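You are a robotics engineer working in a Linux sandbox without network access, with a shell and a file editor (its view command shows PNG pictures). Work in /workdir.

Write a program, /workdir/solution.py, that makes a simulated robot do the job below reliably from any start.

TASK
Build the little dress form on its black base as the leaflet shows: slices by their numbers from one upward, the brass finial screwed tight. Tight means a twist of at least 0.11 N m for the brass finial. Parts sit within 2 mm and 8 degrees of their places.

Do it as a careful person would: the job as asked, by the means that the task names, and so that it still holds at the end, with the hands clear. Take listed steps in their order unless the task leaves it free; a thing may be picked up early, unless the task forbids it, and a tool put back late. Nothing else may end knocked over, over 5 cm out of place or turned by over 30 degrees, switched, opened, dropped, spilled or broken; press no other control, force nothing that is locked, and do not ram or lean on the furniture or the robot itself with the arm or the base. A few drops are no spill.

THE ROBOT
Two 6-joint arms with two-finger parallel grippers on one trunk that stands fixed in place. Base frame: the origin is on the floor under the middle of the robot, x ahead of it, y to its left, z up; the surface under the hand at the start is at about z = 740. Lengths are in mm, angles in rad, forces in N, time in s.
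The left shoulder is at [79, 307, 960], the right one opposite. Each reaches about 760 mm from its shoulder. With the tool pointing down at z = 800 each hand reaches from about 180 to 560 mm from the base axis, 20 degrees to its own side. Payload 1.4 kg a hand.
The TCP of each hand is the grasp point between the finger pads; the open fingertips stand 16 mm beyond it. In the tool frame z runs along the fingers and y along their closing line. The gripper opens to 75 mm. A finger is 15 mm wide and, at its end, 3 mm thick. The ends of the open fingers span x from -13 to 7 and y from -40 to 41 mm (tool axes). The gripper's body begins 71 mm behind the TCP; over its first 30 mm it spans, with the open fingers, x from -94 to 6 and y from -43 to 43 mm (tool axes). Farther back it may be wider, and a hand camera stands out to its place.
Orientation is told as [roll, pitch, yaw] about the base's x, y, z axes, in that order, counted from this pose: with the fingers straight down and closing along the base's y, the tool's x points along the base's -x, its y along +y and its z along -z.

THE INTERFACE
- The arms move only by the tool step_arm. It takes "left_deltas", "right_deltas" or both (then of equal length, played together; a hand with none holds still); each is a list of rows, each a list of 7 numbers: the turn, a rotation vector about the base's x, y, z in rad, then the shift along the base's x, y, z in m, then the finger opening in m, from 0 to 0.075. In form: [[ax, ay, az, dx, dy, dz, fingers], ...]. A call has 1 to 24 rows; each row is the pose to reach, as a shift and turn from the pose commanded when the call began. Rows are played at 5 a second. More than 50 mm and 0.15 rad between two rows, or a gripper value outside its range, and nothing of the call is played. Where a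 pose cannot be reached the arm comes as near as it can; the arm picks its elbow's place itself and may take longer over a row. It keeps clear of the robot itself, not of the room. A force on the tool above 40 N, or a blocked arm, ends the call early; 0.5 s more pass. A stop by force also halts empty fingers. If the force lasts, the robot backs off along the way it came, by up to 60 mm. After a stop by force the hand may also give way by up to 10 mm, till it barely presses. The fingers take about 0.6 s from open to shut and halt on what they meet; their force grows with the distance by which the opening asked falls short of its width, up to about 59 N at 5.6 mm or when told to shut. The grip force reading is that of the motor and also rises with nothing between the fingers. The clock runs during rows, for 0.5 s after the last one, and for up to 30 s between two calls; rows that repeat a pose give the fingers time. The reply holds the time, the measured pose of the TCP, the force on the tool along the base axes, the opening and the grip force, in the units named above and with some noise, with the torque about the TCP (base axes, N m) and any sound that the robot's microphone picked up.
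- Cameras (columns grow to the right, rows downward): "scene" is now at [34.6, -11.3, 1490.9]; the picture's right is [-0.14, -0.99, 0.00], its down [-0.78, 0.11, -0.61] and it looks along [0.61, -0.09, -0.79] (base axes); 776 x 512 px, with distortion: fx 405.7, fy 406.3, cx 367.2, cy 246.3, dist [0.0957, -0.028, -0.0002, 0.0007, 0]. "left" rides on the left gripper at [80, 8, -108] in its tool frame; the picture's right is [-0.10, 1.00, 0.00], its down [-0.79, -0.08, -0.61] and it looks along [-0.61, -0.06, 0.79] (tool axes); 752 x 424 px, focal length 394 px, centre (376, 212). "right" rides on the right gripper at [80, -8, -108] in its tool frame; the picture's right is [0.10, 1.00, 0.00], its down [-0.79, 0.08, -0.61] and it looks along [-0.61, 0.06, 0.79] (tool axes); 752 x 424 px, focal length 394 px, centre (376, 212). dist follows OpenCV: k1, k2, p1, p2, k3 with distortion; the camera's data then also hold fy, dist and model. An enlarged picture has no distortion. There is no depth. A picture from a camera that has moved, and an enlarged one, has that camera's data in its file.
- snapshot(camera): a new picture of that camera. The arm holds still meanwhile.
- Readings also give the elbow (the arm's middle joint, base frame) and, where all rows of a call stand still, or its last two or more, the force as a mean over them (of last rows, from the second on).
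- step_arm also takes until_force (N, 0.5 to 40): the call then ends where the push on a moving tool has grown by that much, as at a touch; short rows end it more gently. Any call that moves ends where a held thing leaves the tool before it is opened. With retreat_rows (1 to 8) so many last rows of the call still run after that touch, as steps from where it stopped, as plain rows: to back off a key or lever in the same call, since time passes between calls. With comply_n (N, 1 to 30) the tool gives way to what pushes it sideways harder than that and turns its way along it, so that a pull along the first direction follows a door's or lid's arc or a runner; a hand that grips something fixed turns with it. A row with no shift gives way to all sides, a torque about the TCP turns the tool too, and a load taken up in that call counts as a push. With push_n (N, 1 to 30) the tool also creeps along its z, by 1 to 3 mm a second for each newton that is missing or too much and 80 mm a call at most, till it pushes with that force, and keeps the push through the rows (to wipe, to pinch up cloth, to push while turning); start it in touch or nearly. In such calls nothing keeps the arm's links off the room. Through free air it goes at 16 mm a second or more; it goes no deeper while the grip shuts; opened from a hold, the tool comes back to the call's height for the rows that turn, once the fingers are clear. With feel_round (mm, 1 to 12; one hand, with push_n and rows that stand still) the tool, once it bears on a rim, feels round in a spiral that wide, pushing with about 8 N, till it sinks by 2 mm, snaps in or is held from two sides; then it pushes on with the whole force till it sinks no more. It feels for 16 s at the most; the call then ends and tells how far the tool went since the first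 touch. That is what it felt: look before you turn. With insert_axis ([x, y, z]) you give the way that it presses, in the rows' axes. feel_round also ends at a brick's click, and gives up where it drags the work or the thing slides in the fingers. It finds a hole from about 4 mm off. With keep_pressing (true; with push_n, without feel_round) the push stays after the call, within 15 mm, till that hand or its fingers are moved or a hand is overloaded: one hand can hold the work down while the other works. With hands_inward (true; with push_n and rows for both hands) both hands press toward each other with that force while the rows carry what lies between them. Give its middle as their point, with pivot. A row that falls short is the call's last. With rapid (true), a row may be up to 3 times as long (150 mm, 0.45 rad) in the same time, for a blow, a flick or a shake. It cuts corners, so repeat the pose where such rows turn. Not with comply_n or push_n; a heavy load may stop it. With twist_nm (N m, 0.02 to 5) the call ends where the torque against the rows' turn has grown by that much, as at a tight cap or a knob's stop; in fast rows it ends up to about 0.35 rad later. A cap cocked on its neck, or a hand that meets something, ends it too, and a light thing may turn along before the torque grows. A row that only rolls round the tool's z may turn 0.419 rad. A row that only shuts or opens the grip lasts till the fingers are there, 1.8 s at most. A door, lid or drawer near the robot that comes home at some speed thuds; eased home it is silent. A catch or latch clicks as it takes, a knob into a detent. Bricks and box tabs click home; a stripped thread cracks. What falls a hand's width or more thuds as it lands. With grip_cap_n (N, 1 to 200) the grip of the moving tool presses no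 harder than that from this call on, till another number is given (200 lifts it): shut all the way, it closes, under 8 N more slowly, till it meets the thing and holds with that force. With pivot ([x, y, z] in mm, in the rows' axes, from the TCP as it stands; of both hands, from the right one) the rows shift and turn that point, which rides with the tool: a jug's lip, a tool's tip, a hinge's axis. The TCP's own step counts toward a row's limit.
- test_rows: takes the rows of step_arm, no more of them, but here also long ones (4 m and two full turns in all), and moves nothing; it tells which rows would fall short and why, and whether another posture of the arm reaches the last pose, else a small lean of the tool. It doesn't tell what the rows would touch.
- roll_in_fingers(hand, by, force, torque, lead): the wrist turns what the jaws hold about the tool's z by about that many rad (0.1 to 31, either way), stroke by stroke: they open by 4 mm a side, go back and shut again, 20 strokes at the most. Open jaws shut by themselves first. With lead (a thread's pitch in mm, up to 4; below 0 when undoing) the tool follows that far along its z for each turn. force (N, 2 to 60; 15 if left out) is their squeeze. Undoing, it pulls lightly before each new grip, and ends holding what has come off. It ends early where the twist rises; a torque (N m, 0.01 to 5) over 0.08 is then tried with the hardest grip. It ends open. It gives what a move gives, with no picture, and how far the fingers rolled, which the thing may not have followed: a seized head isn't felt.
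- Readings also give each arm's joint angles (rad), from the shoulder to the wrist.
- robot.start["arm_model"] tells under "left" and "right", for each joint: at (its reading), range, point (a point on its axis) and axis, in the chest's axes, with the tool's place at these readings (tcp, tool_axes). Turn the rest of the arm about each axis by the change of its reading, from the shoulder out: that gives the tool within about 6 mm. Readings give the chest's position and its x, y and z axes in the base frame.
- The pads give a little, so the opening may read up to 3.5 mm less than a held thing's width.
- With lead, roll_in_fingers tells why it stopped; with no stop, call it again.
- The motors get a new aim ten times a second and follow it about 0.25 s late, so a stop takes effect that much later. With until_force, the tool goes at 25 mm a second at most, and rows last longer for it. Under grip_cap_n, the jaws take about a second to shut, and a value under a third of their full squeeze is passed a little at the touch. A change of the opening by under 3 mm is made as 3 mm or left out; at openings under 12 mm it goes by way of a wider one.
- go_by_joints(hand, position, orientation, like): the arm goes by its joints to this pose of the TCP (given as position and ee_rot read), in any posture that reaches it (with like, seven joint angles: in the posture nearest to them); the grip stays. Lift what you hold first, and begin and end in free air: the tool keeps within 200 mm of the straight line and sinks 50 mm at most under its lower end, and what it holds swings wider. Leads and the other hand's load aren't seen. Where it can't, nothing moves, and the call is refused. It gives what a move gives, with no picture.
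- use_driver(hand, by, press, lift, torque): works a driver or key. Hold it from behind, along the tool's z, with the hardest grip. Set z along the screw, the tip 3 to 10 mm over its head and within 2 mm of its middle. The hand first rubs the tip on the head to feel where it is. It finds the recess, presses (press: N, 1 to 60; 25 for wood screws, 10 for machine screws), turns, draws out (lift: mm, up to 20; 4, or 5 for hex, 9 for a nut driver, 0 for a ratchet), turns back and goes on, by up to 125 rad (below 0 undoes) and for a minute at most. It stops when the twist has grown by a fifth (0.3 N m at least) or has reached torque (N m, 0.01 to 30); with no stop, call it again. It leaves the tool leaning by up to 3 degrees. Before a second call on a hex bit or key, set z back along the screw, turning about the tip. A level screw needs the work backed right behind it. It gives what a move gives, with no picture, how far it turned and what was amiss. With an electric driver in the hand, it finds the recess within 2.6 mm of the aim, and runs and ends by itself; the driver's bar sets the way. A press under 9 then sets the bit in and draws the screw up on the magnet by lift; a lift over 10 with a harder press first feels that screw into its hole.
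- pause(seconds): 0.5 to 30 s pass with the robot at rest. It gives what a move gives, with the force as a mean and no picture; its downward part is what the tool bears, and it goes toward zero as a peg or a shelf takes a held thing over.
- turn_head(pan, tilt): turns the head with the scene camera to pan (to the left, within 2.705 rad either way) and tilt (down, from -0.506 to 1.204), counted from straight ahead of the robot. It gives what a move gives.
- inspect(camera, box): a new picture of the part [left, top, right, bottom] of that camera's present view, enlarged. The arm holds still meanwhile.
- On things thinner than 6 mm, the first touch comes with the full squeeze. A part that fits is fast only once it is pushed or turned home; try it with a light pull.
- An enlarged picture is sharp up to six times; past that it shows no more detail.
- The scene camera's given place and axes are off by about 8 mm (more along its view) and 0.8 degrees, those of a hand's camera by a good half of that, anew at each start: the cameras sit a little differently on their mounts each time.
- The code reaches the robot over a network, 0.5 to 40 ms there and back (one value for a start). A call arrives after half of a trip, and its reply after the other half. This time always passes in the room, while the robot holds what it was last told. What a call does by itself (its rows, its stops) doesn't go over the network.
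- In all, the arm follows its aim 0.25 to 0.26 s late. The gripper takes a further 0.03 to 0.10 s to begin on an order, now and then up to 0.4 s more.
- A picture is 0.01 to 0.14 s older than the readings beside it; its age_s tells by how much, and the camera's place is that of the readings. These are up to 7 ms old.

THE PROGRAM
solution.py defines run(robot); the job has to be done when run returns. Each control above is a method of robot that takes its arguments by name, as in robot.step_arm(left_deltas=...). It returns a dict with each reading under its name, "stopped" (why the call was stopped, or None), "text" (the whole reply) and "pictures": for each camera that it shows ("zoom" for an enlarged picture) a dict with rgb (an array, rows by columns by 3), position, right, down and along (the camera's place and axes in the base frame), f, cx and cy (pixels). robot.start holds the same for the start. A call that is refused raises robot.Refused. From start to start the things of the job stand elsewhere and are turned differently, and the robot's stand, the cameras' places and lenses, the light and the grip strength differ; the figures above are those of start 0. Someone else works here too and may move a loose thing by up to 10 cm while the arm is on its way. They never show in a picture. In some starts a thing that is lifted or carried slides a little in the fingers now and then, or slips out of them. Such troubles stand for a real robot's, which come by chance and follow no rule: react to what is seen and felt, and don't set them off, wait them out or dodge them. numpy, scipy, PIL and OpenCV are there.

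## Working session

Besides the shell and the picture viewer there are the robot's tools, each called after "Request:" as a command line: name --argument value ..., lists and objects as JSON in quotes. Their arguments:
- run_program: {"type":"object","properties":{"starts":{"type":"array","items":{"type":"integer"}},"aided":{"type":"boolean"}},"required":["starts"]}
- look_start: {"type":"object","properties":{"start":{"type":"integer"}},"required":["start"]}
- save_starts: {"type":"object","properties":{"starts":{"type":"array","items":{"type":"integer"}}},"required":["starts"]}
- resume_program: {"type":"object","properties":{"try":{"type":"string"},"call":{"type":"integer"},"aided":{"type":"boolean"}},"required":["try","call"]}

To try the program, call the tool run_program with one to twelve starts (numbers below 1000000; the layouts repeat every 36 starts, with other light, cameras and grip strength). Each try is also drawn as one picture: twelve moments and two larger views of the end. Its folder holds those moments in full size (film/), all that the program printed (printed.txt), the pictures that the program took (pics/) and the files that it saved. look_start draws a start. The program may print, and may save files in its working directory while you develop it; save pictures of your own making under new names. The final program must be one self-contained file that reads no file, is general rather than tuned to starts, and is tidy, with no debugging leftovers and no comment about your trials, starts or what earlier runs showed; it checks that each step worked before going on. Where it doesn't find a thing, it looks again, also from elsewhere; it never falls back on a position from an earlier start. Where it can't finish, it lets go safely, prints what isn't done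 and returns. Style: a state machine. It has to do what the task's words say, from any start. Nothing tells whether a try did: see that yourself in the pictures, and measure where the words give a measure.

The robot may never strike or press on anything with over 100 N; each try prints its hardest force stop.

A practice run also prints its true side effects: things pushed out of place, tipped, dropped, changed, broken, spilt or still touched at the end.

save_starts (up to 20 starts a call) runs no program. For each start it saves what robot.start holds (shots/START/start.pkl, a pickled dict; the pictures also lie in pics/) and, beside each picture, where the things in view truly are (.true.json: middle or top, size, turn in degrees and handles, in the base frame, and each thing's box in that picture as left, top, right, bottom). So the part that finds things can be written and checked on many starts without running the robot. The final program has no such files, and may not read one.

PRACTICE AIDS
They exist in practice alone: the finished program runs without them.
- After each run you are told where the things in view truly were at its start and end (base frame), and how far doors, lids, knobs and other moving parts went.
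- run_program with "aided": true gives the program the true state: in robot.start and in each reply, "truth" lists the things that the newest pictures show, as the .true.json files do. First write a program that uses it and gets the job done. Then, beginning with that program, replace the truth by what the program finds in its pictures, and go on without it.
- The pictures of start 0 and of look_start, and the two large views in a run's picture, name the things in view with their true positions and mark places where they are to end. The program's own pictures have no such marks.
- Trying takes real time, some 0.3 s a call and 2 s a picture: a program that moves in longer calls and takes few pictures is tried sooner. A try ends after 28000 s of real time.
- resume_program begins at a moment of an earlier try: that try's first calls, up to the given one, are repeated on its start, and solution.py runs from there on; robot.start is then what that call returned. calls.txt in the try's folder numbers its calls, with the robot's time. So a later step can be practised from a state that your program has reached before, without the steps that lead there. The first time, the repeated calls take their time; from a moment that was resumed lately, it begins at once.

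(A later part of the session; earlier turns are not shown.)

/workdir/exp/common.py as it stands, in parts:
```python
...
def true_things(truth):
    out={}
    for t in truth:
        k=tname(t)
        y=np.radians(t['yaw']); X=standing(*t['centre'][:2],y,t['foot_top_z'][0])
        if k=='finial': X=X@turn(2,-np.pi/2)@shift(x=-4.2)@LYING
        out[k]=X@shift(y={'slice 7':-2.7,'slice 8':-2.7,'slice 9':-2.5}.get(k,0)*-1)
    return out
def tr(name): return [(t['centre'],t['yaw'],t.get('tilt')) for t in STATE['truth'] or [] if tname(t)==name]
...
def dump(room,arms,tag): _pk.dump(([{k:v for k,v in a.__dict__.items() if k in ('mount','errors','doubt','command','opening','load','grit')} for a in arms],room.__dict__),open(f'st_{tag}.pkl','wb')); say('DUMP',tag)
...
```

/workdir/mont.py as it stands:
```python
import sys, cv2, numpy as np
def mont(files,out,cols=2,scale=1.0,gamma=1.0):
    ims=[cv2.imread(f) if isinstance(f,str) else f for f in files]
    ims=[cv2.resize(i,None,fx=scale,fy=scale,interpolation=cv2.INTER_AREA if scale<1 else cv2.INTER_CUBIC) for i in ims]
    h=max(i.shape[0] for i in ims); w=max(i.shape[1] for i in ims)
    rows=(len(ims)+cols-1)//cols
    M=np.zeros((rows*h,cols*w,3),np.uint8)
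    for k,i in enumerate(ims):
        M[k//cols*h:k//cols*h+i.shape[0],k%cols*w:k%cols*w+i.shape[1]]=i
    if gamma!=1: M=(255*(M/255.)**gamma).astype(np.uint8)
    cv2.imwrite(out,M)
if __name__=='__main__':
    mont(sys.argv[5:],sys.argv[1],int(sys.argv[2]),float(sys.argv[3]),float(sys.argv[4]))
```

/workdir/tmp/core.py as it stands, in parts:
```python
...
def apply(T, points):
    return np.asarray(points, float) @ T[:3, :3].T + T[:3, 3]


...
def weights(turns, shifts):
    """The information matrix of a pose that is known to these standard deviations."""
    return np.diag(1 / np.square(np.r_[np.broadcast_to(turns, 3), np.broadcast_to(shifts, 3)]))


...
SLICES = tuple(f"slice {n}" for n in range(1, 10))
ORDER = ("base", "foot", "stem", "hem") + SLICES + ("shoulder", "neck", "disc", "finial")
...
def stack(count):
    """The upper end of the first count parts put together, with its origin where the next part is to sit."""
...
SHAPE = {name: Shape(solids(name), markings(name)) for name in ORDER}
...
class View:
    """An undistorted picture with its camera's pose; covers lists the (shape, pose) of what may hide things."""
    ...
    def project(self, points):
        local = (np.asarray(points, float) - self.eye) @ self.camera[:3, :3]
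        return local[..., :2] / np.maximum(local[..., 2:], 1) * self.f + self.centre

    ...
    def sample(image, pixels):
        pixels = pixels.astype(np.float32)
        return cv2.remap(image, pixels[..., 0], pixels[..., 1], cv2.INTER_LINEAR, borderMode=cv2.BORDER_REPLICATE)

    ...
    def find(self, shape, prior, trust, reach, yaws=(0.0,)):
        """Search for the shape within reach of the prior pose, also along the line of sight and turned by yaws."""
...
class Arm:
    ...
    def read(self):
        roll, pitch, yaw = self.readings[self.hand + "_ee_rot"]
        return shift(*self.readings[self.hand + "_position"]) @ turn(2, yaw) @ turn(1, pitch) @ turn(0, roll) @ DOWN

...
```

Request:
run_program --starts '[0,1,2,3,4,5,6,7,8,9,10,11]' --aided true

```text
start 0: the program ran to its end; ended at 4 s after 22 calls; force stops 0; side effects: none; picture: runs/025_start0/film.png
truly, at the start (base frame, mm): bun foot middle [355.0, 180.0, 754.0], turned 77.0 degrees; turned stem middle [620.0, -130.0, 762.0], turned 95.0 degrees; hem plate middle [651.0, -12.0, 751.0], turned -91.0 degrees; form slice middle [466.0, -406.0, 753.0], turned -106.0 degrees; form slice middle [369.0, -82.0, 753.0], turned -100.0 degrees; form slice middle [365.0, -382.0, 753.0], turned -70.0 degrees; form slice middle [595.0, 202.0, 753.0], turned 13.0 degrees; form slice middle [478.0, -263.0, 753.0], turned -94.0 degrees; form slice middle [569.0, 67.0, 753.0], turned -72.0 degrees; form slice middle [707.0, -431.0, 753.0], turned -52.0 degrees; form slice middle [465.0, 22.0, 753.0], turned -75.0 degrees; form slice middle [366.0, -201.0, 753.0], turned -61.0 degrees; shoulder piece middle [432.0, 330.0, 753.0], turned 111.0 degrees; form neck middle [544.0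, -349.0, 757.0], turned 169.0 degrees; neck disc middle [564.0, -6.0, 744.0], turned -88.0 degrees; brass finial middle [414.0, -568.0, 750.0], turned 67.0 degrees
truly, at the end (base frame, mm): bun foot middle [355.0, 180.0, 754.0], turned 77.0 degrees; turned stem middle [620.0, -130.0, 762.0], turned 95.0 degrees; hem plate middle [651.0, -12.0, 751.0], turned -91.0 degrees; form slice middle [466.0, -406.0, 753.0], turned -106.0 degrees; form slice middle [369.0, -82.0, 753.0], turned -100.0 degrees; form slice middle [365.0, -382.0, 753.0], turned -70.0 degrees; form slice middle [595.0, 202.0, 753.0], turned 13.0 degrees; form slice middle [478.0, -263.0, 753.0], turned -94.0 degrees; form slice middle [569.0, 67.0, 753.0], turned -72.0 degrees; form slice middle [707.0, -431.0, 753.0], turned -52.0 degrees; form slice middle [465.0, 22.0, 753.0], turned -75.0 degrees; form slice middle [366.0, -201.0, 753.0], turned -61.0 degrees; shoulder piece middle [432.0, 330.0, 753.0], turned 111.0 degrees; form neck middle [544.0, -349.0, 757.0], turned 169.0 degrees; neck disc middle [564.0, -6.0, 744.0], turned -88.0 degrees; brass finial middle [414.0, -568.0, 750.0], turned 67.0 degrees

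start 1: the program ran to its end; ended at 5 s after 20 calls; force stops 0; side effects: none; picture: runs/025_start1/film.png
truly, at the start (base frame, mm): bun foot middle [434.0, 351.0, 754.0], turned -99.0 degrees; turned stem middle [337.0, -196.0, 762.0], turned -139.0 degrees; hem plate middle [609.0, -120.0, 751.0], turned -153.0 degrees; form slice middle [449.0, -292.0, 753.0], turned -94.0 degrees; form slice middle [358.0, 37.0, 753.0], turned 164.0 degrees; form slice middle [348.0, -302.0, 753.0], turned 155.0 degrees; form slice middle [550.0, 315.0, 753.0], turned -74.0 degrees; form slice middle [478.0, -116.0, 753.0], turned -149.0 degrees; form slice middle [385.0, 213.0, 753.0], turned -121.0 degrees; form slice middle [538.0, -286.0, 753.0], turned 9.0 degrees; form slice middle [494.0, 143.0, 753.0], turned 154.0 degrees; form slice middle [361.0, -86.0, 753.0], turned -30.0 degrees; shoulder piece middle [404.0, 505.0, 753.0], turned 144.0 degrees; form neck middle [451.0, -394.0, 757.0], turned 136.0 degrees; neck disc middle [352.0, 128.0, 744.0], turned 140.0 degrees; brass finial middle [582.0, -391.0, 750.0], turned -150.0 degrees
truly, at the end (base frame, mm): bun foot middle [434.0, 351.0, 754.0], turned -99.0 degrees; turned stem middle [337.0, -196.0, 762.0], turned -139.0 degrees; hem plate middle [609.0, -120.0, 751.0], turned -153.0 degrees; form slice middle [449.0, -292.0, 753.0], turned -94.0 degrees; form slice middle [358.0, 37.0, 753.0], turned 164.0 degrees; form slice middle [348.0, -302.0, 753.0], turned 155.0 degrees; form slice middle [550.0, 315.0, 753.0], turned -74.0 degrees; form slice middle [478.0, -116.0, 753.0], turned -149.0 degrees; form slice middle [385.0, 213.0, 753.0], turned -121.0 degrees;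 form slice middle [538.0, -286.0, 753.0], turned 9.0 degrees; form slice middle [494.0, 143.0, 753.0], turned 154.0 degrees; form slice middle [361.0, -86.0, 753.0], turned -30.0 degrees; shoulder piece middle [404.0, 505.0, 753.0], turned 144.0 degrees; form neck middle [451.0, -394.0, 757.0], turned 136.0 degrees; neck disc middle [352.0, 128.0, 744.0], turned 140.0 degrees; brass finial middle [582.0, -391.0, 750.0], turned -150.0 degrees

start 2: the program ran to its end; ended at 4 s after 17 calls; force stops 0; side effects: none; picture: runs/025_start2/film.png
truly, at the start (base frame, mm): bun foot middle [361.0, 236.0, 754.0], turned -44.0 degrees; turned stem middle [592.0, -92.0, 762.0], turned 20.0 degrees; hem plate middle [648.0, 212.0, 751.0], turned -69.0 degrees; form slice middle [428.0, -241.0, 753.0], turned 75.0 degrees; form slice middle [375.0, 126.0, 753.0], turned -74.0 degrees; form slice middle [307.0, -256.0, 753.0], turned -84.0 degrees; form slice middle [567.0, 330.0, 753.0], turned -109.0 degrees; form slice middle [513.0, -118.0, 753.0], turned 8.0 degrees; form slice middle [505.0, 169.0, 753.0], turned -112.0 degrees; form slice middle [629.0, -274.0, 753.0], turned -118.0 degrees; form slice middle [637.0, 90.0, 753.0], turned 55.0 degrees; form slice middle [383.0, -121.0, 753.0], turned 61.0 degrees; shoulder piece middle [453.0, 490.0, 753.0], turned -90.0 degrees; form neck middle [576.0, -186.0, 757.0], turned -143.0 degrees; neck disc middle [393.0, 425.0, 744.0], turned -148.0 degrees; brass finial middle [562.0, -408.0, 750.0], turned 151.0 degrees
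truly, at the end (base frame, mm): bun foot middle [361.0, 236.0, 754.0], turned -44.0 degrees; turned stem middle [592.0, -92.0, 762.0], turned 20.0 degrees; hem plate middle [648.0, 212.0, 751.0], turned -69.0 degrees; form slice middle [428.0, -241.0, 753.0], turned 75.0 degrees; form slice middle [375.0, 126.0, 753.0], turned -74.0 degrees; form slice middle [307.0, -256.0, 753.0], turned -84.0 degrees; form slice middle [567.0, 330.0, 753.0], turned -109.0 degrees; form slice middle [513.0, -118.0, 753.0], turned 8.0 degrees; form slice middle [505.0, 169.0, 753.0], turned -112.0 degrees; form slice middle [629.0, -274.0, 753.0], turned -118.0 degrees; form slice middle [637.0, 90.0, 753.0], turned 55.0 degrees; form slice middle [383.0, -121.0, 753.0], turned 61.0 degrees; shoulder piece middle [453.0, 490.0, 753.0], turned -90.0 degrees; form neck middle [576.0, -186.0, 757.0], turned -143.0 degrees; neck disc middle [393.0, 425.0, 744.0], turned -148.0 degrees; brass finial middle [562.0, -408.0, 750.0], turned 151.0 degrees

start 3: the program ran to its end; ended at 4 s after 17 calls; force stops 0; side effects: none; picture: runs/025_start3/film.png
truly, at the start (base frame, mm): bun foot middle [538.0, 435.0, 754.0], turned 115.0 degrees; turned stem middle [678.0, -170.0, 762.0], turned 158.0 degrees; hem plate middle [682.0, -22.0, 751.0], turned 33.0 degrees; form slice middle [530.0, -294.0, 753.0], turned 143.0 degrees; form slice middle [420.0, 2.0, 753.0], turned -68.0 degrees; form slice middle [414.0, -262.0, 753.0], turned -5.0 degrees; form slice middle [653.0, 269.0, 753.0], turned 128.0 degrees; form slice middle [542.0, -184.0, 753.0], turned 117.0 degrees; form slice middle [506.0, 183.0, 753.0], turned 163.0 degrees; form slice middle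 [698.0, -265.0, 753.0], turned -29.0 degrees; form slice middle [513.0, 91.0, 753.0], turned -93.0 degrees; form slice middle [415.0, -158.0, 753.0], turned 107.0 degrees; shoulder piece middle [450.0, 319.0, 753.0], turned 91.0 degrees; form neck middle [413.0, -356.0, 757.0], turned -85.0 degrees; neck disc middle [447.0, 449.0, 744.0], turned 125.0 degrees; brass finial middle [432.0, -434.0, 750.0], turned -3.0 degrees
truly, at the end (base frame, mm): bun foot middle [538.0, 435.0, 754.0], turned 115.0 degrees; turned stem middle [678.0, -170.0, 762.0], turned 158.0 degrees; hem plate middle [682.0, -22.0, 751.0], turned 33.0 degrees; form slice middle [530.0, -294.0, 753.0], turned 143.0 degrees; form slice middle [420.0, 2.0, 753.0], turned -68.0 degrees; form slice middle [414.0, -262.0, 753.0], turned -5.0 degrees; form slice middle [653.0, 269.0, 753.0], turned 128.0 degrees; form slice middle [542.0, -184.0, 753.0], turned 117.0 degrees; form slice middle [506.0, 183.0, 753.0], turned 163.0 degrees; form slice middle [698.0, -265.0, 753.0], turned -29.0 degrees; form slice middle [513.0, 91.0, 753.0], turned -93.0 degrees; form slice middle [415.0, -158.0, 753.0], turned 107.0 degrees; shoulder piece middle [450.0, 319.0, 753.0], turned 91.0 degrees; form neck middle [413.0, -356.0, 757.0], turned -85.0 degrees; neck disc middle [447.0, 449.0, 744.0], turned 125.0 degrees; brass finial middle [432.0, -434.0, 750.0], turned -3.0 degrees

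start 4: the program ran to its end; ended at 5 s after 24 calls; force stops 0; side effects: none; picture: runs/025_start4/film.png
truly, at the start (base frame, mm): bun foot middle [283.0, 442.0, 754.0], turned 6.0 degrees; turned stem middle [254.0, 210.0, 762.0], turned -136.0 degrees; hem plate middle [564.0, 74.0, 751.0], turned 41.0 degrees; form slice middle [462.0, -134.0, 753.0], turned 65.0 degrees; form slice middle [252.0, 304.0, 753.0], turned -167.0 degrees; form slice middle [280.0, -201.0, 753.0], turned -14.0 degrees; form slice middle [610.0, 280.0, 753.0], turned -169.0 degrees; form slice middle [343.0, -4.0, 753.0], turned -80.0 degrees; form slice middle [458.0, 481.0, 753.0], turned -62.0 degrees; form slice middle [628.0, -68.0, 753.0], turned 131.0 degrees; form slice middle [365.0, 302.0, 753.0], turned 49.0 degrees; form slice middle [245.0, 94.0, 753.0], turned -120.0 degrees; shoulder piece middle [358.0, 590.0, 753.0], turned -98.0 degrees; form neck middle [487.0, -248.0, 757.0], turned -37.0 degrees; neck disc middle [490.0, 301.0, 744.0], turned 88.0 degrees; brass finial middle [377.0, -217.0, 750.0], turned -169.0 degrees
truly, at the end (base frame, mm): bun foot middle [283.0, 442.0, 754.0], turned 6.0 degrees; turned stem middle [254.0, 210.0, 762.0], turned -136.0 degrees; hem plate middle [564.0, 74.0, 751.0], turned 41.0 degrees; form slice middle [462.0, -134.0, 753.0], turned 65.0 degrees; form slice middle [252.0, 304.0, 753.0], turned -167.0 degrees; form slice middle [280.0, -201.0, 753.0], turned -14.0 degrees; form slice middle [610.0, 280.0, 753.0], turned -169.0 degrees; form slice middle [343.0, -4.0, 753.0], turned -80.0 degrees; form slice middle [458.0, 481.0, 753.0], turned -62.0 degrees; form slice middle [628.0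, -68.0, 753.0], turned 131.0 degrees; form slice middle [365.0, 302.0, 753.0], turned 49.0 degrees; form slice middle [245.0, 94.0, 753.0], turned -120.0 degrees; shoulder piece middle [358.0, 590.0, 753.0], turned -98.0 degrees; form neck middle [487.0, -248.0, 757.0], turned -37.0 degrees; neck disc middle [490.0, 301.0, 744.0], turned 88.0 degrees; brass finial middle [377.0, -217.0, 750.0], turned -169.0 degrees

start 5: the program ran to its end; ended at 6 s after 21 calls; force stops 0; side effects: none; picture: runs/025_start5/film.png
truly, at the start (base frame, mm): bun foot middle [440.0, 258.0, 754.0], turned -49.0 degrees; turned stem middle [658.0, -15.0, 762.0], turned 42.0 degrees; hem plate middle [575.0, -262.0, 751.0], turned 84.0 degrees; form slice middle [507.0, -429.0, 753.0], turned -20.0 degrees; form slice middle [369.0, -58.0, 753.0], turned 73.0 degrees; form slice middle [346.0, -432.0, 753.0], turned -93.0 degrees; form slice middle [647.0, 125.0, 753.0], turned 94.0 degrees; form slice middle [466.0, -220.0, 753.0], turned -89.0 degrees; form slice middle [551.0, 182.0, 753.0], turned -51.0 degrees; form slice middle [617.0, -360.0, 753.0], turned -6.0 degrees; form slice middle [490.0, 40.0, 753.0], turned -92.0 degrees; form slice middle [371.0, -308.0, 753.0], turned -133.0 degrees; shoulder piece middle [613.0, 363.0, 753.0], turned 90.0 degrees; form neck middle [615.0, -479.0, 757.0], turned -123.0 degrees; neck disc middle [366.0, 83.0, 744.0], turned -93.0 degrees; brass finial middle [421.0, -506.0, 750.0], turned -125.0 degrees
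truly, at the end (base frame, mm): bun foot middle [440.0, 258.0, 754.0], turned -49.0 degrees; turned stem middle [658.0, -15.0, 762.0], turned 42.0 degrees; hem plate middle [575.0, -262.0, 751.0], turned 84.0 degrees; form slice middle [507.0, -429.0, 753.0], turned -20.0 degrees; form slice middle [369.0, -58.0, 753.0], turned 73.0 degrees; form slice middle [346.0, -432.0, 753.0], turned -93.0 degrees; form slice middle [647.0, 125.0, 753.0], turned 94.0 degrees; form slice middle [466.0, -220.0, 753.0], turned -89.0 degrees; form slice middle [551.0, 182.0, 753.0], turned -51.0 degrees; form slice middle [617.0, -360.0, 753.0], turned -6.0 degrees; form slice middle [490.0, 40.0, 753.0], turned -92.0 degrees; form slice middle [371.0, -308.0, 753.0], turned -133.0 degrees; shoulder piece middle [613.0, 363.0, 753.0], turned 90.0 degrees; form neck middle [615.0, -479.0, 757.0], turned -123.0 degrees; neck disc middle [366.0, 83.0, 744.0], turned -93.0 degrees; brass finial middle [421.0, -506.0, 750.0], turned -125.0 degrees

start 6: the program ran to its end; ended at 5 s after 23 calls; force stops 0; side effects: none; picture: runs/025_start6/film.png
truly, at the start (base frame, mm): bun foot middle [381.0, 122.0, 754.0], turned 109.0 degrees; turned stem middle [669.0, -296.0, 762.0], turned 4.0 degrees; hem plate middle [350.0, -134.0, 751.0], turned 158.0 degrees; form slice middle [461.0, -448.0, 753.0], turned -90.0 degrees; form slice middle [402.0, -7.0, 753.0], turned -116.0 degrees; form slice middle [445.0, -293.0, 753.0], turned -99.0 degrees; form slice middle [618.0, -60.0, 753.0], turned 0.0 degrees; form slice middle [534.0, -275.0, 753.0], turned 85.0 degrees; form slice middle [599.0, 104.0, 753.0], turned -118.0 degrees; form slice middle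 [508.0, 23.0, 753.0], turned 89.0 degrees; form slice middle [353.0, -257.0, 753.0], turned -67.0 degrees; shoulder piece middle [574.0, 222.0, 753.0], turned 60.0 degrees; form neck middle [524.0, -559.0, 757.0], turned 133.0 degrees; neck disc middle [436.0, 263.0, 744.0], turned 177.0 degrees; brass finial middle [351.0, -474.0, 750.0], turned 146.0 degrees; form base middle [495.0, -140.0, 755.0], turned -90.0 degrees
truly, at the end (base frame, mm): bun foot middle [381.0, 122.0, 754.0], turned 109.0 degrees; turned stem middle [669.0, -296.0, 762.0], turned 4.0 degrees; hem plate middle [350.0, -134.0, 751.0], turned 158.0 degrees; form slice middle [461.0, -448.0, 753.0], turned -90.0 degrees; form slice middle [402.0, -7.0, 753.0], turned -116.0 degrees; form slice middle [445.0, -293.0, 753.0], turned -99.0 degrees; form slice middle [618.0, -60.0, 753.0], turned 0.0 degrees; form slice middle [534.0, -275.0, 753.0], turned 85.0 degrees; form slice middle [599.0, 104.0, 753.0], turned -118.0 degrees; form slice middle [614.0, -418.0, 753.0], turned -112.0 degrees; form slice middle [508.0, 23.0, 753.0], turned 89.0 degrees; form slice middle [353.0, -257.0, 753.0], turned -67.0 degrees; shoulder piece middle [574.0, 222.0, 753.0], turned 60.0 degrees; form neck middle [524.0, -559.0, 757.0], turned 133.0 degrees; neck disc middle [436.0, 263.0, 744.0], turned 177.0 degrees; brass finial middle [351.0, -474.0, 750.0], turned 146.0 degrees

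start 7: the program ran to its end; ended at 5 s after 24 calls; force stops 0; side effects: none; picture: runs/025_start7/film.png
truly, at the start (base frame, mm): bun foot middle [305.0, 188.0, 754.0], turned 4.0 degrees; turned stem middle [457.0, -360.0, 762.0], turned -98.0 degrees; hem plate middle [516.0, -184.0, 751.0], turned 100.0 degrees; form slice middle [354.0, -450.0, 753.0], turned -136.0 degrees; form slice middle [263.0, -41.0, 753.0], turned -9.0 degrees; form slice middle [264.0, -339.0, 753.0], turned -177.0 degrees; form slice middle [599.0, 151.0, 753.0], turned 169.0 degrees; form slice middle [391.0, -204.0, 753.0], turned 178.0 degrees; form slice middle [497.0, 180.0, 753.0], turned -88.0 degrees; form slice middle [506.0, 37.0, 753.0], turned -130.0 degrees; form slice middle [263.0, -177.0, 753.0], turned 48.0 degrees; shoulder piece middle [268.0, 343.0, 753.0], turned 119.0 degrees; form neck middle [234.0, -479.0, 757.0], turned -168.0 degrees; neck disc middle [412.0, 123.0, 744.0], turned 177.0 degrees; brass finial middle [522.0, -481.0, 750.0], turned 165.0 degrees; form base middle [395.0, -90.0, 755.0], turned -90.0 degrees
truly, at the end (base frame, mm): bun foot middle [305.0, 188.0, 754.0], turned 4.0 degrees; turned stem middle [457.0, -360.0, 762.0], turned -98.0 degrees; hem plate middle [516.0, -184.0, 751.0], turned 100.0 degrees; form slice middle [354.0, -450.0, 753.0], turned -136.0 degrees; form slice middle [263.0, -41.0, 753.0], turned -9.0 degrees; form slice middle [264.0, -339.0, 753.0], turned -177.0 degrees; form slice middle [599.0, 151.0, 753.0], turned 169.0 degrees; form slice middle [391.0, -204.0, 753.0], turned 178.0 degrees; form slice middle [497.0, 180.0, 753.0], turned -88.0 degrees; form slice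 middle [583.0, -338.0, 753.0], turned 156.0 degrees; form slice middle [506.0, 37.0, 753.0], turned -130.0 degrees; form slice middle [263.0, -177.0, 753.0], turned 48.0 degrees; shoulder piece middle [268.0, 343.0, 753.0], turned 119.0 degrees; form neck middle [234.0, -479.0, 757.0], turned -168.0 degrees; neck disc middle [412.0, 123.0, 744.0], turned 177.0 degrees; brass finial middle [522.0, -481.0, 750.0], turned 165.0 degrees

start 8: the program ran to its end; ended at 4 s after 21 calls; force stops 0; side effects: none; picture: runs/025_start8/film.png
truly, at the start (base frame, mm): bun foot middle [316.0, 150.0, 754.0], turned 52.0 degrees; turned stem middle [558.0, -167.0, 762.0], turned -42.0 degrees; hem plate middle [615.0, -1.0, 751.0], turned -72.0 degrees; form slice middle [427.0, -397.0, 753.0], turned -98.0 degrees; form slice middle [321.0, -35.0, 753.0], turned 102.0 degrees; form slice middle [330.0, -375.0, 753.0], turned -59.0 degrees; form slice middle [497.0, 61.0, 753.0], turned 90.0 degrees; form slice middle [371.0, -226.0, 753.0], turned 20.0 degrees; form slice middle [505.0, 190.0, 753.0], turned 90.0 degrees; form slice middle [569.0, -279.0, 753.0], turned 84.0 degrees; form slice middle [412.0, 103.0, 753.0], turned -105.0 degrees; form slice middle [262.0, -176.0, 753.0], turned 67.0 degrees; shoulder piece middle [431.0, 322.0, 753.0], turned 38.0 degrees; form neck middle [498.0, -286.0, 757.0], turned 78.0 degrees; neck disc middle [586.0, 105.0, 744.0], turned -35.0 degrees; brass finial middle [525.0, -509.0, 750.0], turned -59.0 degrees
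truly, at the end (base frame, mm): bun foot middle [316.0, 150.0, 754.0], turned 52.0 degrees; turned stem middle [558.0, -167.0, 762.0], turned -42.0 degrees; hem plate middle [615.0, -1.0, 751.0], turned -72.0 degrees; form slice middle [427.0, -397.0, 753.0], turned -98.0 degrees; form slice middle [321.0, -35.0, 753.0], turned 102.0 degrees; form slice middle [330.0, -375.0, 753.0], turned -59.0 degrees; form slice middle [497.0, 61.0, 753.0], turned 90.0 degrees; form slice middle [371.0, -226.0, 753.0], turned 20.0 degrees; form slice middle [505.0, 190.0, 753.0], turned 90.0 degrees; form slice middle [569.0, -279.0, 753.0], turned 84.0 degrees; form slice middle [412.0, 103.0, 753.0], turned -105.0 degrees; form slice middle [262.0, -176.0, 753.0], turned 67.0 degrees; shoulder piece middle [431.0, 322.0, 753.0], turned 38.0 degrees; form neck middle [498.0, -286.0, 757.0], turned 78.0 degrees; neck disc middle [586.0, 105.0, 744.0], turned -35.0 degrees; brass finial middle [525.0, -509.0, 750.0], turned -59.0 degrees

start 9: the program ran to its end; ended at 5 s after 22 calls; force stops 0; side effects: none; picture: runs/025_start9/film.png
truly, at the start (base frame, mm): bun foot middle [330.0, 59.0, 754.0], turned -150.0 degrees; turned stem middle [305.0, -182.0, 762.0], turned -172.0 degrees; hem plate middle [537.0, -322.0, 751.0], turned -1.0 degrees; form slice middle [478.0, -504.0, 753.0], turned 67.0 degrees; form slice middle [323.0, -63.0, 753.0], turned -69.0 degrees; form slice middle [279.0, -480.0, 753.0], turned 152.0 degrees; form slice middle [641.0, -21.0, 753.0], turned 167.0 degrees; form slice middle [425.0, -378.0, 753.0], turned -89.0 degrees; form slice middle [606.0, -149.0, 753.0], turned -57.0 degrees; form slice middle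 [591.0, -483.0, 753.0], turned 107.0 degrees; form slice middle [418.0, -14.0, 753.0], turned -79.0 degrees; form slice middle [321.0, -312.0, 753.0], turned -157.0 degrees; shoulder piece middle [342.0, 213.0, 753.0], turned -100.0 degrees; form neck middle [383.0, -627.0, 757.0], turned 142.0 degrees; neck disc middle [521.0, 127.0, 744.0], turned 66.0 degrees; brass finial middle [447.0, -599.0, 750.0], turned -88.0 degrees
truly, at the end (base frame, mm): bun foot middle [330.0, 59.0, 754.0], turned -150.0 degrees; turned stem middle [305.0, -182.0, 762.0], turned -172.0 degrees; hem plate middle [537.0, -322.0, 751.0], turned -1.0 degrees; form slice middle [478.0, -504.0, 753.0], turned 67.0 degrees; form slice middle [323.0, -63.0, 753.0], turned -69.0 degrees; form slice middle [279.0, -480.0, 753.0], turned 152.0 degrees; form slice middle [641.0, -21.0, 753.0], turned 167.0 degrees; form slice middle [425.0, -378.0, 753.0], turned -89.0 degrees; form slice middle [606.0, -149.0, 753.0], turned -57.0 degrees; form slice middle [591.0, -483.0, 753.0], turned 107.0 degrees; form slice middle [418.0, -14.0, 753.0], turned -79.0 degrees; form slice middle [321.0, -312.0, 753.0], turned -157.0 degrees; shoulder piece middle [342.0, 213.0, 753.0], turned -100.0 degrees; form neck middle [383.0, -627.0, 757.0], turned 142.0 degrees; neck disc middle [521.0, 127.0, 744.0], turned 66.0 degrees; brass finial middle [447.0, -599.0, 750.0], turned -88.0 degrees

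start 10: the program ran to its end; ended at 5 s after 20 calls; force stops 0; side effects: none; picture: runs/025_start10/film.png
truly, at the start (base frame, mm): bun foot middle [270.0, 346.0, 754.0], turned 123.0 degrees; turned stem middle [414.0, -362.0, 762.0], turned 12.0 degrees; hem plate middle [593.0, -100.0, 751.0], turned -162.0 degrees; form slice middle [435.0, -205.0, 753.0], turned -120.0 degrees; form slice middle [337.0, 259.0, 753.0], turned -7.0 degrees; form slice middle [289.0, -277.0, 753.0], turned -104.0 degrees; form slice middle [607.0, 223.0, 753.0], turned -22.0 degrees; form slice middle [405.0, -100.0, 753.0], turned -18.0 degrees; form slice middle [341.0, 164.0, 753.0], turned 118.0 degrees; form slice middle [570.0, -224.0, 753.0], turned 55.0 degrees; form slice middle [481.0, 145.0, 753.0], turned -82.0 degrees; form slice middle [302.0, -131.0, 753.0], turned -82.0 degrees; shoulder piece middle [504.0, 409.0, 753.0], turned 9.0 degrees; form neck middle [547.0, -360.0, 757.0], turned -134.0 degrees; neck disc middle [382.0, 358.0, 744.0], turned 129.0 degrees; brass finial middle [572.0, -303.0, 750.0], turned 14.0 degrees
truly, at the end (base frame, mm): bun foot middle [270.0, 346.0, 754.0], turned 123.0 degrees; turned stem middle [414.0, -362.0, 762.0], turned 12.0 degrees; hem plate middle [593.0, -100.0, 751.0], turned -162.0 degrees; form slice middle [435.0, -205.0, 753.0], turned -120.0 degrees; form slice middle [337.0, 259.0, 753.0], turned -7.0 degrees; form slice middle [289.0, -277.0, 753.0], turned -104.0 degrees; form slice middle [607.0, 223.0, 753.0], turned -22.0 degrees; form slice middle [405.0, -100.0, 753.0], turned -18.0 degrees; form slice middle [341.0, 164.0, 753.0], turned 118.0 degrees; form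 slice middle [570.0, -224.0, 753.0], turned 55.0 degrees; form slice middle [481.0, 145.0, 753.0], turned -82.0 degrees; form slice middle [302.0, -131.0, 753.0], turned -82.0 degrees; shoulder piece middle [504.0, 409.0, 753.0], turned 9.0 degrees; form neck middle [547.0, -360.0, 757.0], turned -134.0 degrees; neck disc middle [382.0, 358.0, 744.0], turned 129.0 degrees; brass finial middle [572.0, -303.0, 750.0], turned 14.0 degrees

start 11: the program ran to its end; ended at 4 s after 20 calls; force stops 0; side effects: none; picture: runs/025_start11/film.png
truly, at the start (base frame, mm): bun foot middle [537.0, -32.0, 754.0], turned -9.0 degrees; turned stem middle [587.0, -208.0, 762.0], turned 159.0 degrees; hem plate middle [314.0, -171.0, 751.0], turned -74.0 degrees; form slice middle [437.0, -407.0, 753.0], turned 140.0 degrees; form slice middle [315.0, 54.0, 753.0], turned 144.0 degrees; form slice middle [337.0, -421.0, 753.0], turned 87.0 degrees; form slice middle [588.0, 60.0, 753.0], turned 15.0 degrees; form slice middle [489.0, -264.0, 753.0], turned 10.0 degrees; form slice middle [476.0, 120.0, 753.0], turned -74.0 degrees; form slice middle [564.0, -454.0, 753.0], turned -78.0 degrees; form slice middle [460.0, 17.0, 753.0], turned 85.0 degrees; form slice middle [327.0, -289.0, 753.0], turned -179.0 degrees; shoulder piece middle [381.0, 263.0, 753.0], turned -158.0 degrees; form neck middle [411.0, -541.0, 757.0], turned -124.0 degrees; neck disc middle [402.0, 120.0, 744.0], turned -75.0 degrees; brass finial middle [354.0, -585.0, 750.0], turned -115.0 degrees
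truly, at the end (base frame, mm): bun foot middle [537.0, -32.0, 754.0], turned -9.0 degrees; turned stem middle [587.0, -208.0, 762.0], turned 159.0 degrees; hem plate middle [314.0, -171.0, 751.0], turned -74.0 degrees; form slice middle [437.0, -407.0, 753.0], turned 140.0 degrees; form slice middle [315.0, 54.0, 753.0], turned 144.0 degrees; form slice middle [337.0, -421.0, 753.0], turned 87.0 degrees; form slice middle [588.0, 60.0, 753.0], turned 15.0 degrees; form slice middle [489.0, -264.0, 753.0], turned 10.0 degrees; form slice middle [476.0, 120.0, 753.0], turned -74.0 degrees; form slice middle [564.0, -454.0, 753.0], turned -78.0 degrees; form slice middle [460.0, 17.0, 753.0], turned 85.0 degrees; form slice middle [327.0, -289.0, 753.0], turned -179.0 degrees; shoulder piece middle [381.0, 263.0, 753.0], turned -158.0 degrees; form neck middle [411.0, -541.0, 757.0], turned -124.0 degrees; neck disc middle [402.0, 120.0, 744.0], turned -75.0 degrees; brass finial middle [354.0, -585.0, 750.0], turned -115.0 degrees
```

```bash
cd /workdir
cat > tmp/sv.py <<'E'
import sys,pickle; sys.path[:0]=['/workdir/tmp','/workdir']
from core import *
from mont import mont
np.set_printoptions(precision=2,suppress=True,linewidth=200)
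exec(open('/workdir/exp/common.py').read().split('def tr(')[0])
def load(s):
    V,T=pickle.load(open(f'/workdir/runs/025_start{s}/survey.pkl','rb')); return [View(p,c) for p,c in V],T
E
cat > tmp/t1.py <<'E'
from sv import *
ims=[]
for s in range(12):
    V,T=load(s); print(s,len(V),[k for k in ORDER if k not in T],[(k,T[k]['centre'],T[k]['size']) for k in T if k not in ORDER],T.get('base',{}).get('centre'),T.get('base',{}).get('yaw'),round(V[1].f))
    if s in (1,4,6,9): ims+=[V[0].rgb[...,::-1],V[2].rgb[...,::-1]]
mont(ims,'/workdir/tmp/m1.png',2,.9)
E
cd tmp; python3 t1.py
```

```text
0 18 ['base'] [] None None 2426
1 16 ['base'] [] None None 2195
2 13 ['base'] [] None None 1816
3 13 ['base'] [] None None 1759
4 20 ['base'] [] None None 2249
5 17 ['base'] [] None None 1921
6 19 ['base'] [] None None 2295
7 20 ['base'] [] None None 1949
8 17 ['base'] [] None None 1826
9 18 ['base'] [] None None 2219
10 16 ['base'] [] None None 1965
11 16 ['base'] [] None None 1955
```

View /workdir/tmp/m1.png

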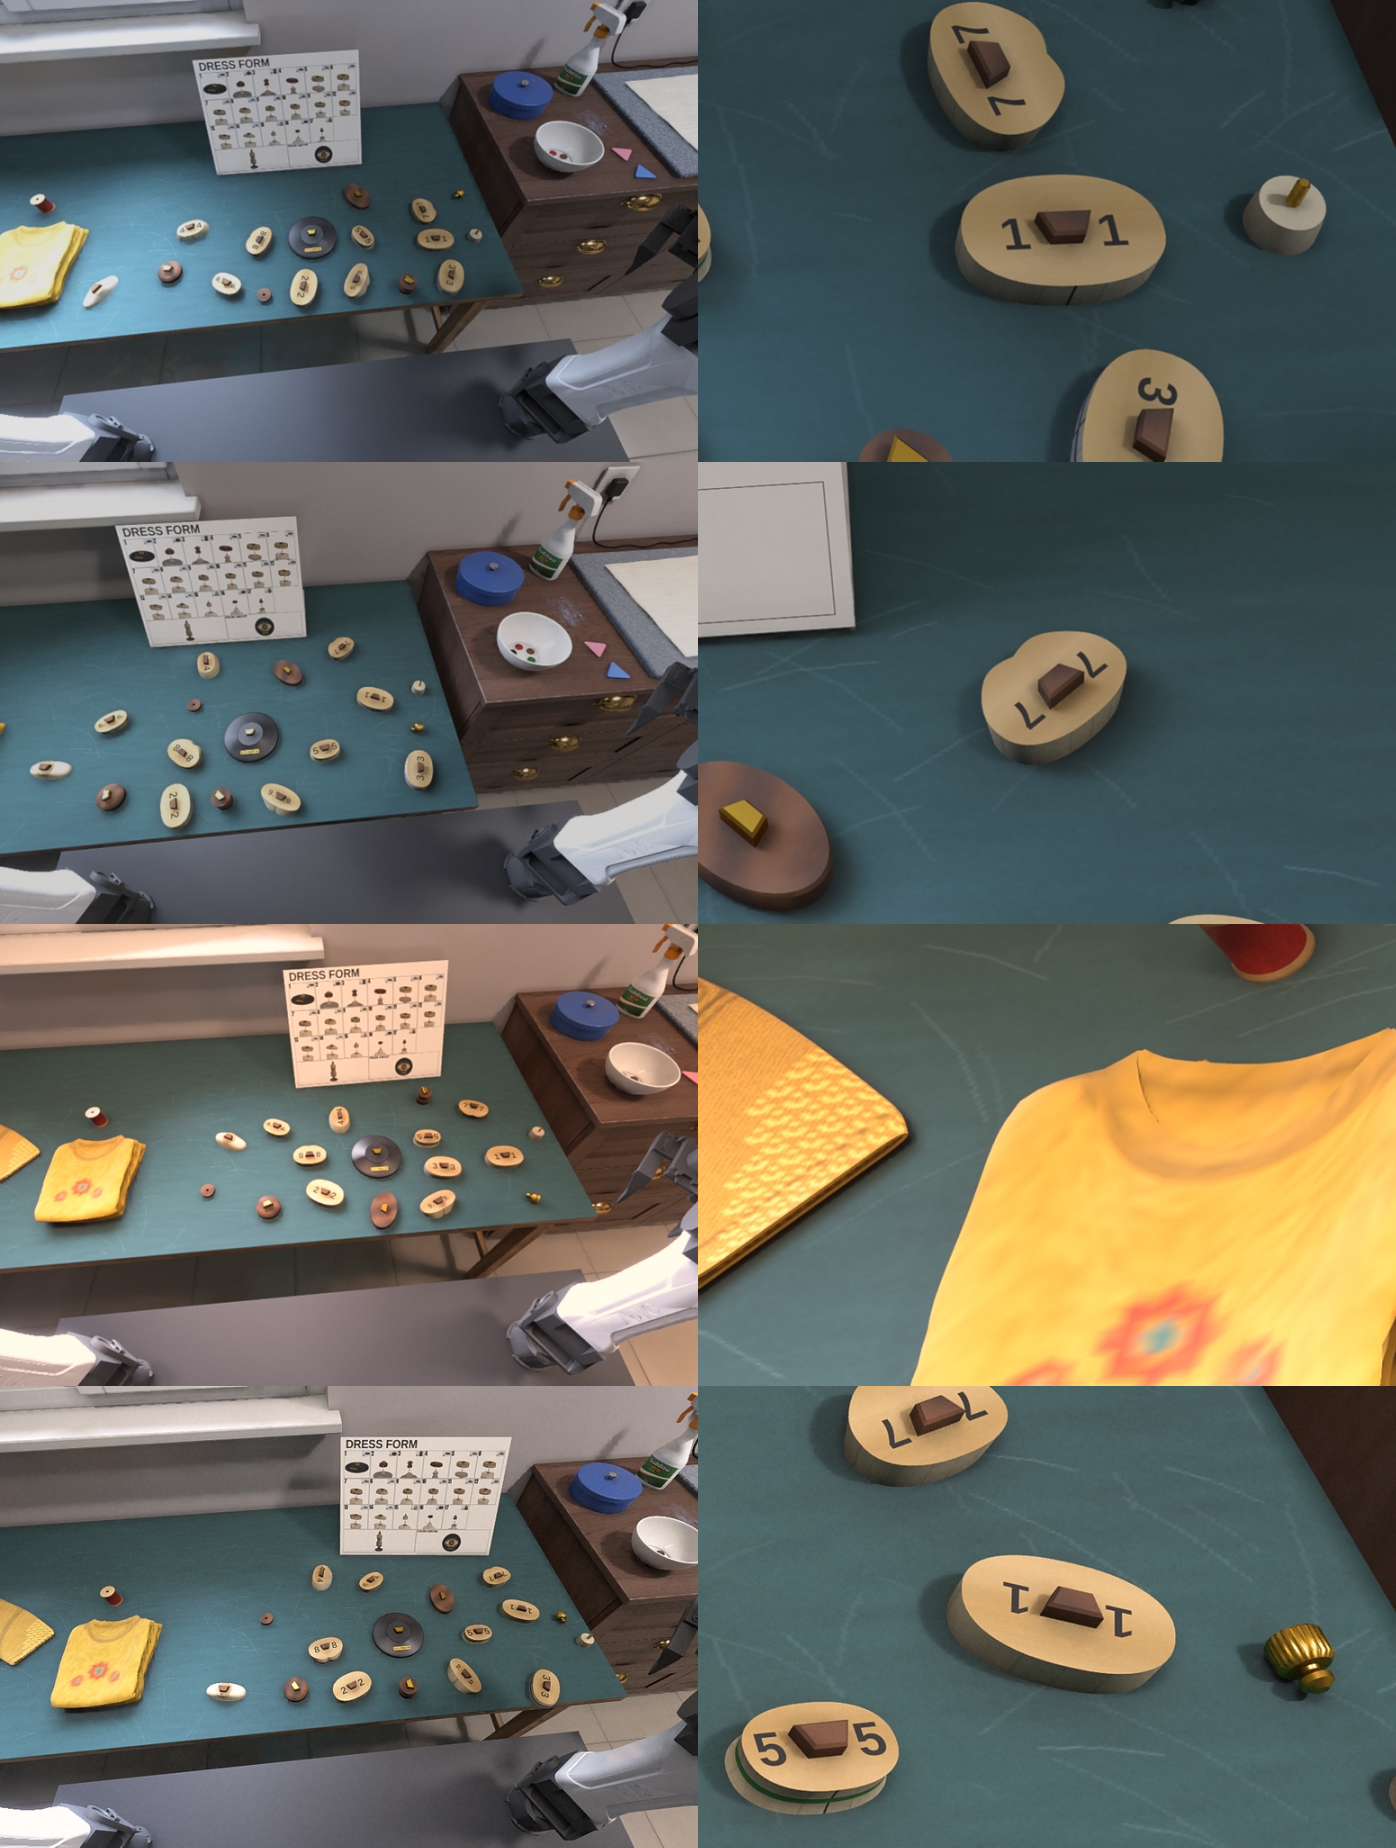

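```bash
cd /workdir/tmp; cat > t2.py <<'E'
from sv import *
import time
D={k:[] for k in SLICES}; POSES={}
gx,gy=np.meshgrid(np.arange(-35,35.01,.25),np.arange(14,-14.01,-.25))
for s in range(12):
    V,T=load(s); X=true_things(T.values()); row=[]
    for k,x in X.items():
        v=max(V[1:],key=lambda v:np.minimum(v.project(x[:3,3]),v.size-v.project(x[:3,3])).min())
        f=v.find(SHAPE[k],x,weights(.03,[12,12,8]),25); POSES[s,k]=f.pose; row.append(f.quality)
        if k in D and f.quality>.5:
            im=v.sample(v.rgb,v.project(apply(f.pose,np.stack([gx,gy,0*gx+18],-1)))).astype('f4').mean(2); D[k].append(im/np.median(im[40:72,30:250]))
    print(s,np.array(row))
pickle.dump((D,POSES),open('digits.pkl','wb'))
mont([cv2.cvtColor(np.clip(np.median(D[k],0)*200,0,255).astype('u1'),8) for k in D],'m1.png',3,1.6)
E
python3 t2.py
```

```text
0 [0.73 0.78 0.72 0.94 0.85 0.8  0.89 0.89 0.92 0.83 0.69 0.86 0.82 0.86 0.75 0.67]
1 [0.79 0.76 0.68 0.87 0.85 0.76 0.9  0.75 0.85 0.85 0.78 0.78 0.76 0.88 0.89 0.67]
2 [0.83 0.77 0.78 0.89 0.85 0.77 0.86 0.73 0.82 0.86 0.83 0.88 0.81 0.82 0.9  0.52]
3 [0.75 0.78 0.74 0.86 0.9  0.74 0.86 0.75 0.91 0.83 0.73 0.81 0.87 0.91 0.81 0.69]
4 [0.81 0.78 0.75 0.89 0.9  0.71 0.88 0.68 0.92 0.88 0.71 0.88 0.79 0.84 0.86 0.66]
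5 [0.84 0.82 0.67 0.88 0.87 0.81 0.86 0.88 0.9  0.86 0.7  0.88 0.85 0.92 0.91 0.64]
6 [0.82 0.8  0.79 0.88 0.83 0.71 0.86 0.73 0.85 0.84 0.83 0.86 0.82 0.82 0.92 0.66]
7 [0.84 0.8  0.7  0.89 0.88 0.74 0.81 0.73 0.88 0.82 0.63 0.74 0.79 0.88 0.91 0.61]
8 [0.68 0.77 0.79 0.85 0.81 0.71 0.88 0.65 0.89 0.87 0.69 0.71 0.77 0.88 0.86 0.52]
9 [0.84 0.78 0.78 0.91 0.89 0.79 0.85 0.83 0.83 0.86 0.66 0.88 0.83 0.89 0.9  0.44]
10 [0.78 0.83 0.7  0.86 0.86 0.77 0.88 0.71 0.89 0.88 0.66 0.85 0.76 0.92 0.89 0.68]
11 [0.84 0.8  0.77 0.89 0.88 0.77 0.87 0.69 0.89 0.83 0.84 0.84 0.83 0.81 0.86 0.71]
```

View /workdir/tmp/m1.png

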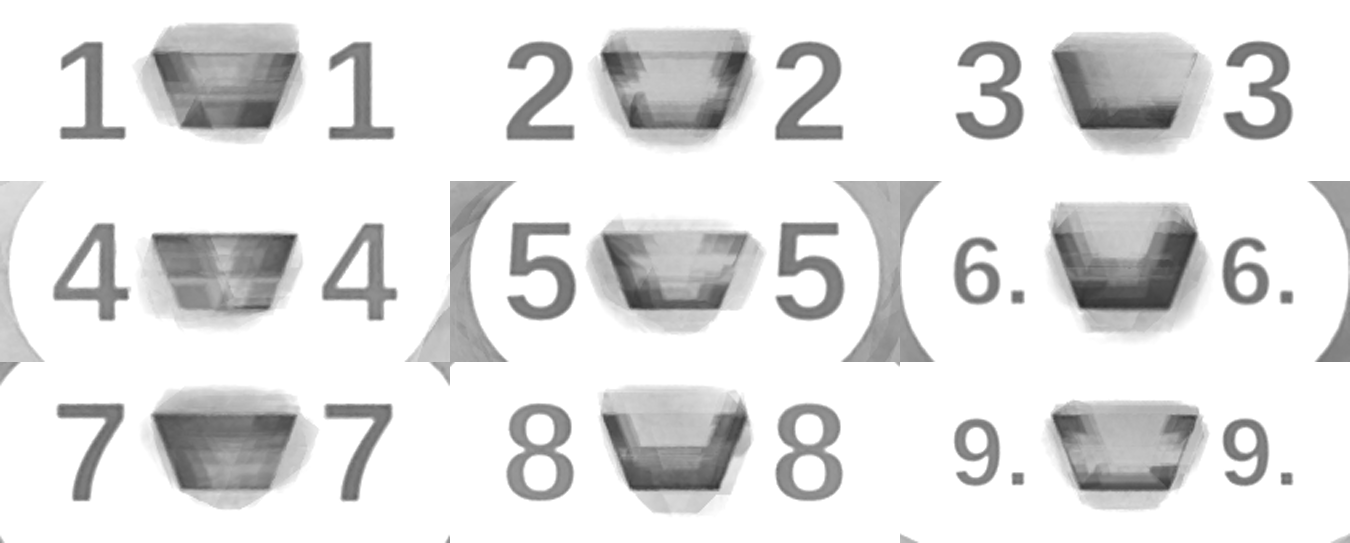

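```bash
cd /workdir/tmp; python3 - <<'E'
import pickle,numpy as np,cv2
D,_=pickle.load(open('digits.pkl','rb'))
for k in D:
    m=np.median(D[k],0); out=[]
    for x0 in (-21,21):
        c=int((x0+35)*4); a=m[56-32:56+32,c-24:c+24]; out.append(cv2.resize(a,(12,16),interpolation=cv2.INTER_AREA))
    a=np.mean(out,0); b=a<(np.percentile(a,5)+np.percentile(a,85))/2
    print('"'+' '.join('%03x'%int(''.join('1' if v else '0' for v in r),2) for r in b)+'",')
E
```

```text
"070 0f0 3f0 770 670 070 070 070 070 070 070 070 070 070 7ff 7ff",
"020 1fc 3fe 70e 70e 00e 00e 01c 078 0f0 1e0 3c0 380 780 7fe 7fe",
"060 3fc 3fe 70e 20e 00e 01c 0f8 0fc 01e 00e 60e 70e 7fe 3fc 1f8",
"010 03c 07c 07c 0dc 0dc 19c 39c 31c 61c e1f fff fff 01c 01c 01c",
"3fc 3fe 3fc 300 700 700 7fc 7fe 78e 00f 007 007 70e 79e 3fc 0f0",
"000 000 000 3e0 660 600 c00 fe0 e60 e30 630 666 3e6 000 000 000",
"7fe 7ff 7fe 00e 00c 01c 038 038 070 070 0e0 0e0 0e0 1c0 1c0 1c0",
"0f0 3fc 39e 70e 70e 70e 39c 1f8 3fc 70e 70e 706 70e 78e 3fc 0f0",
"000 000 000 3c0 660 e60 c30 670 7f0 330 060 666 7c6 000 000 000",
```

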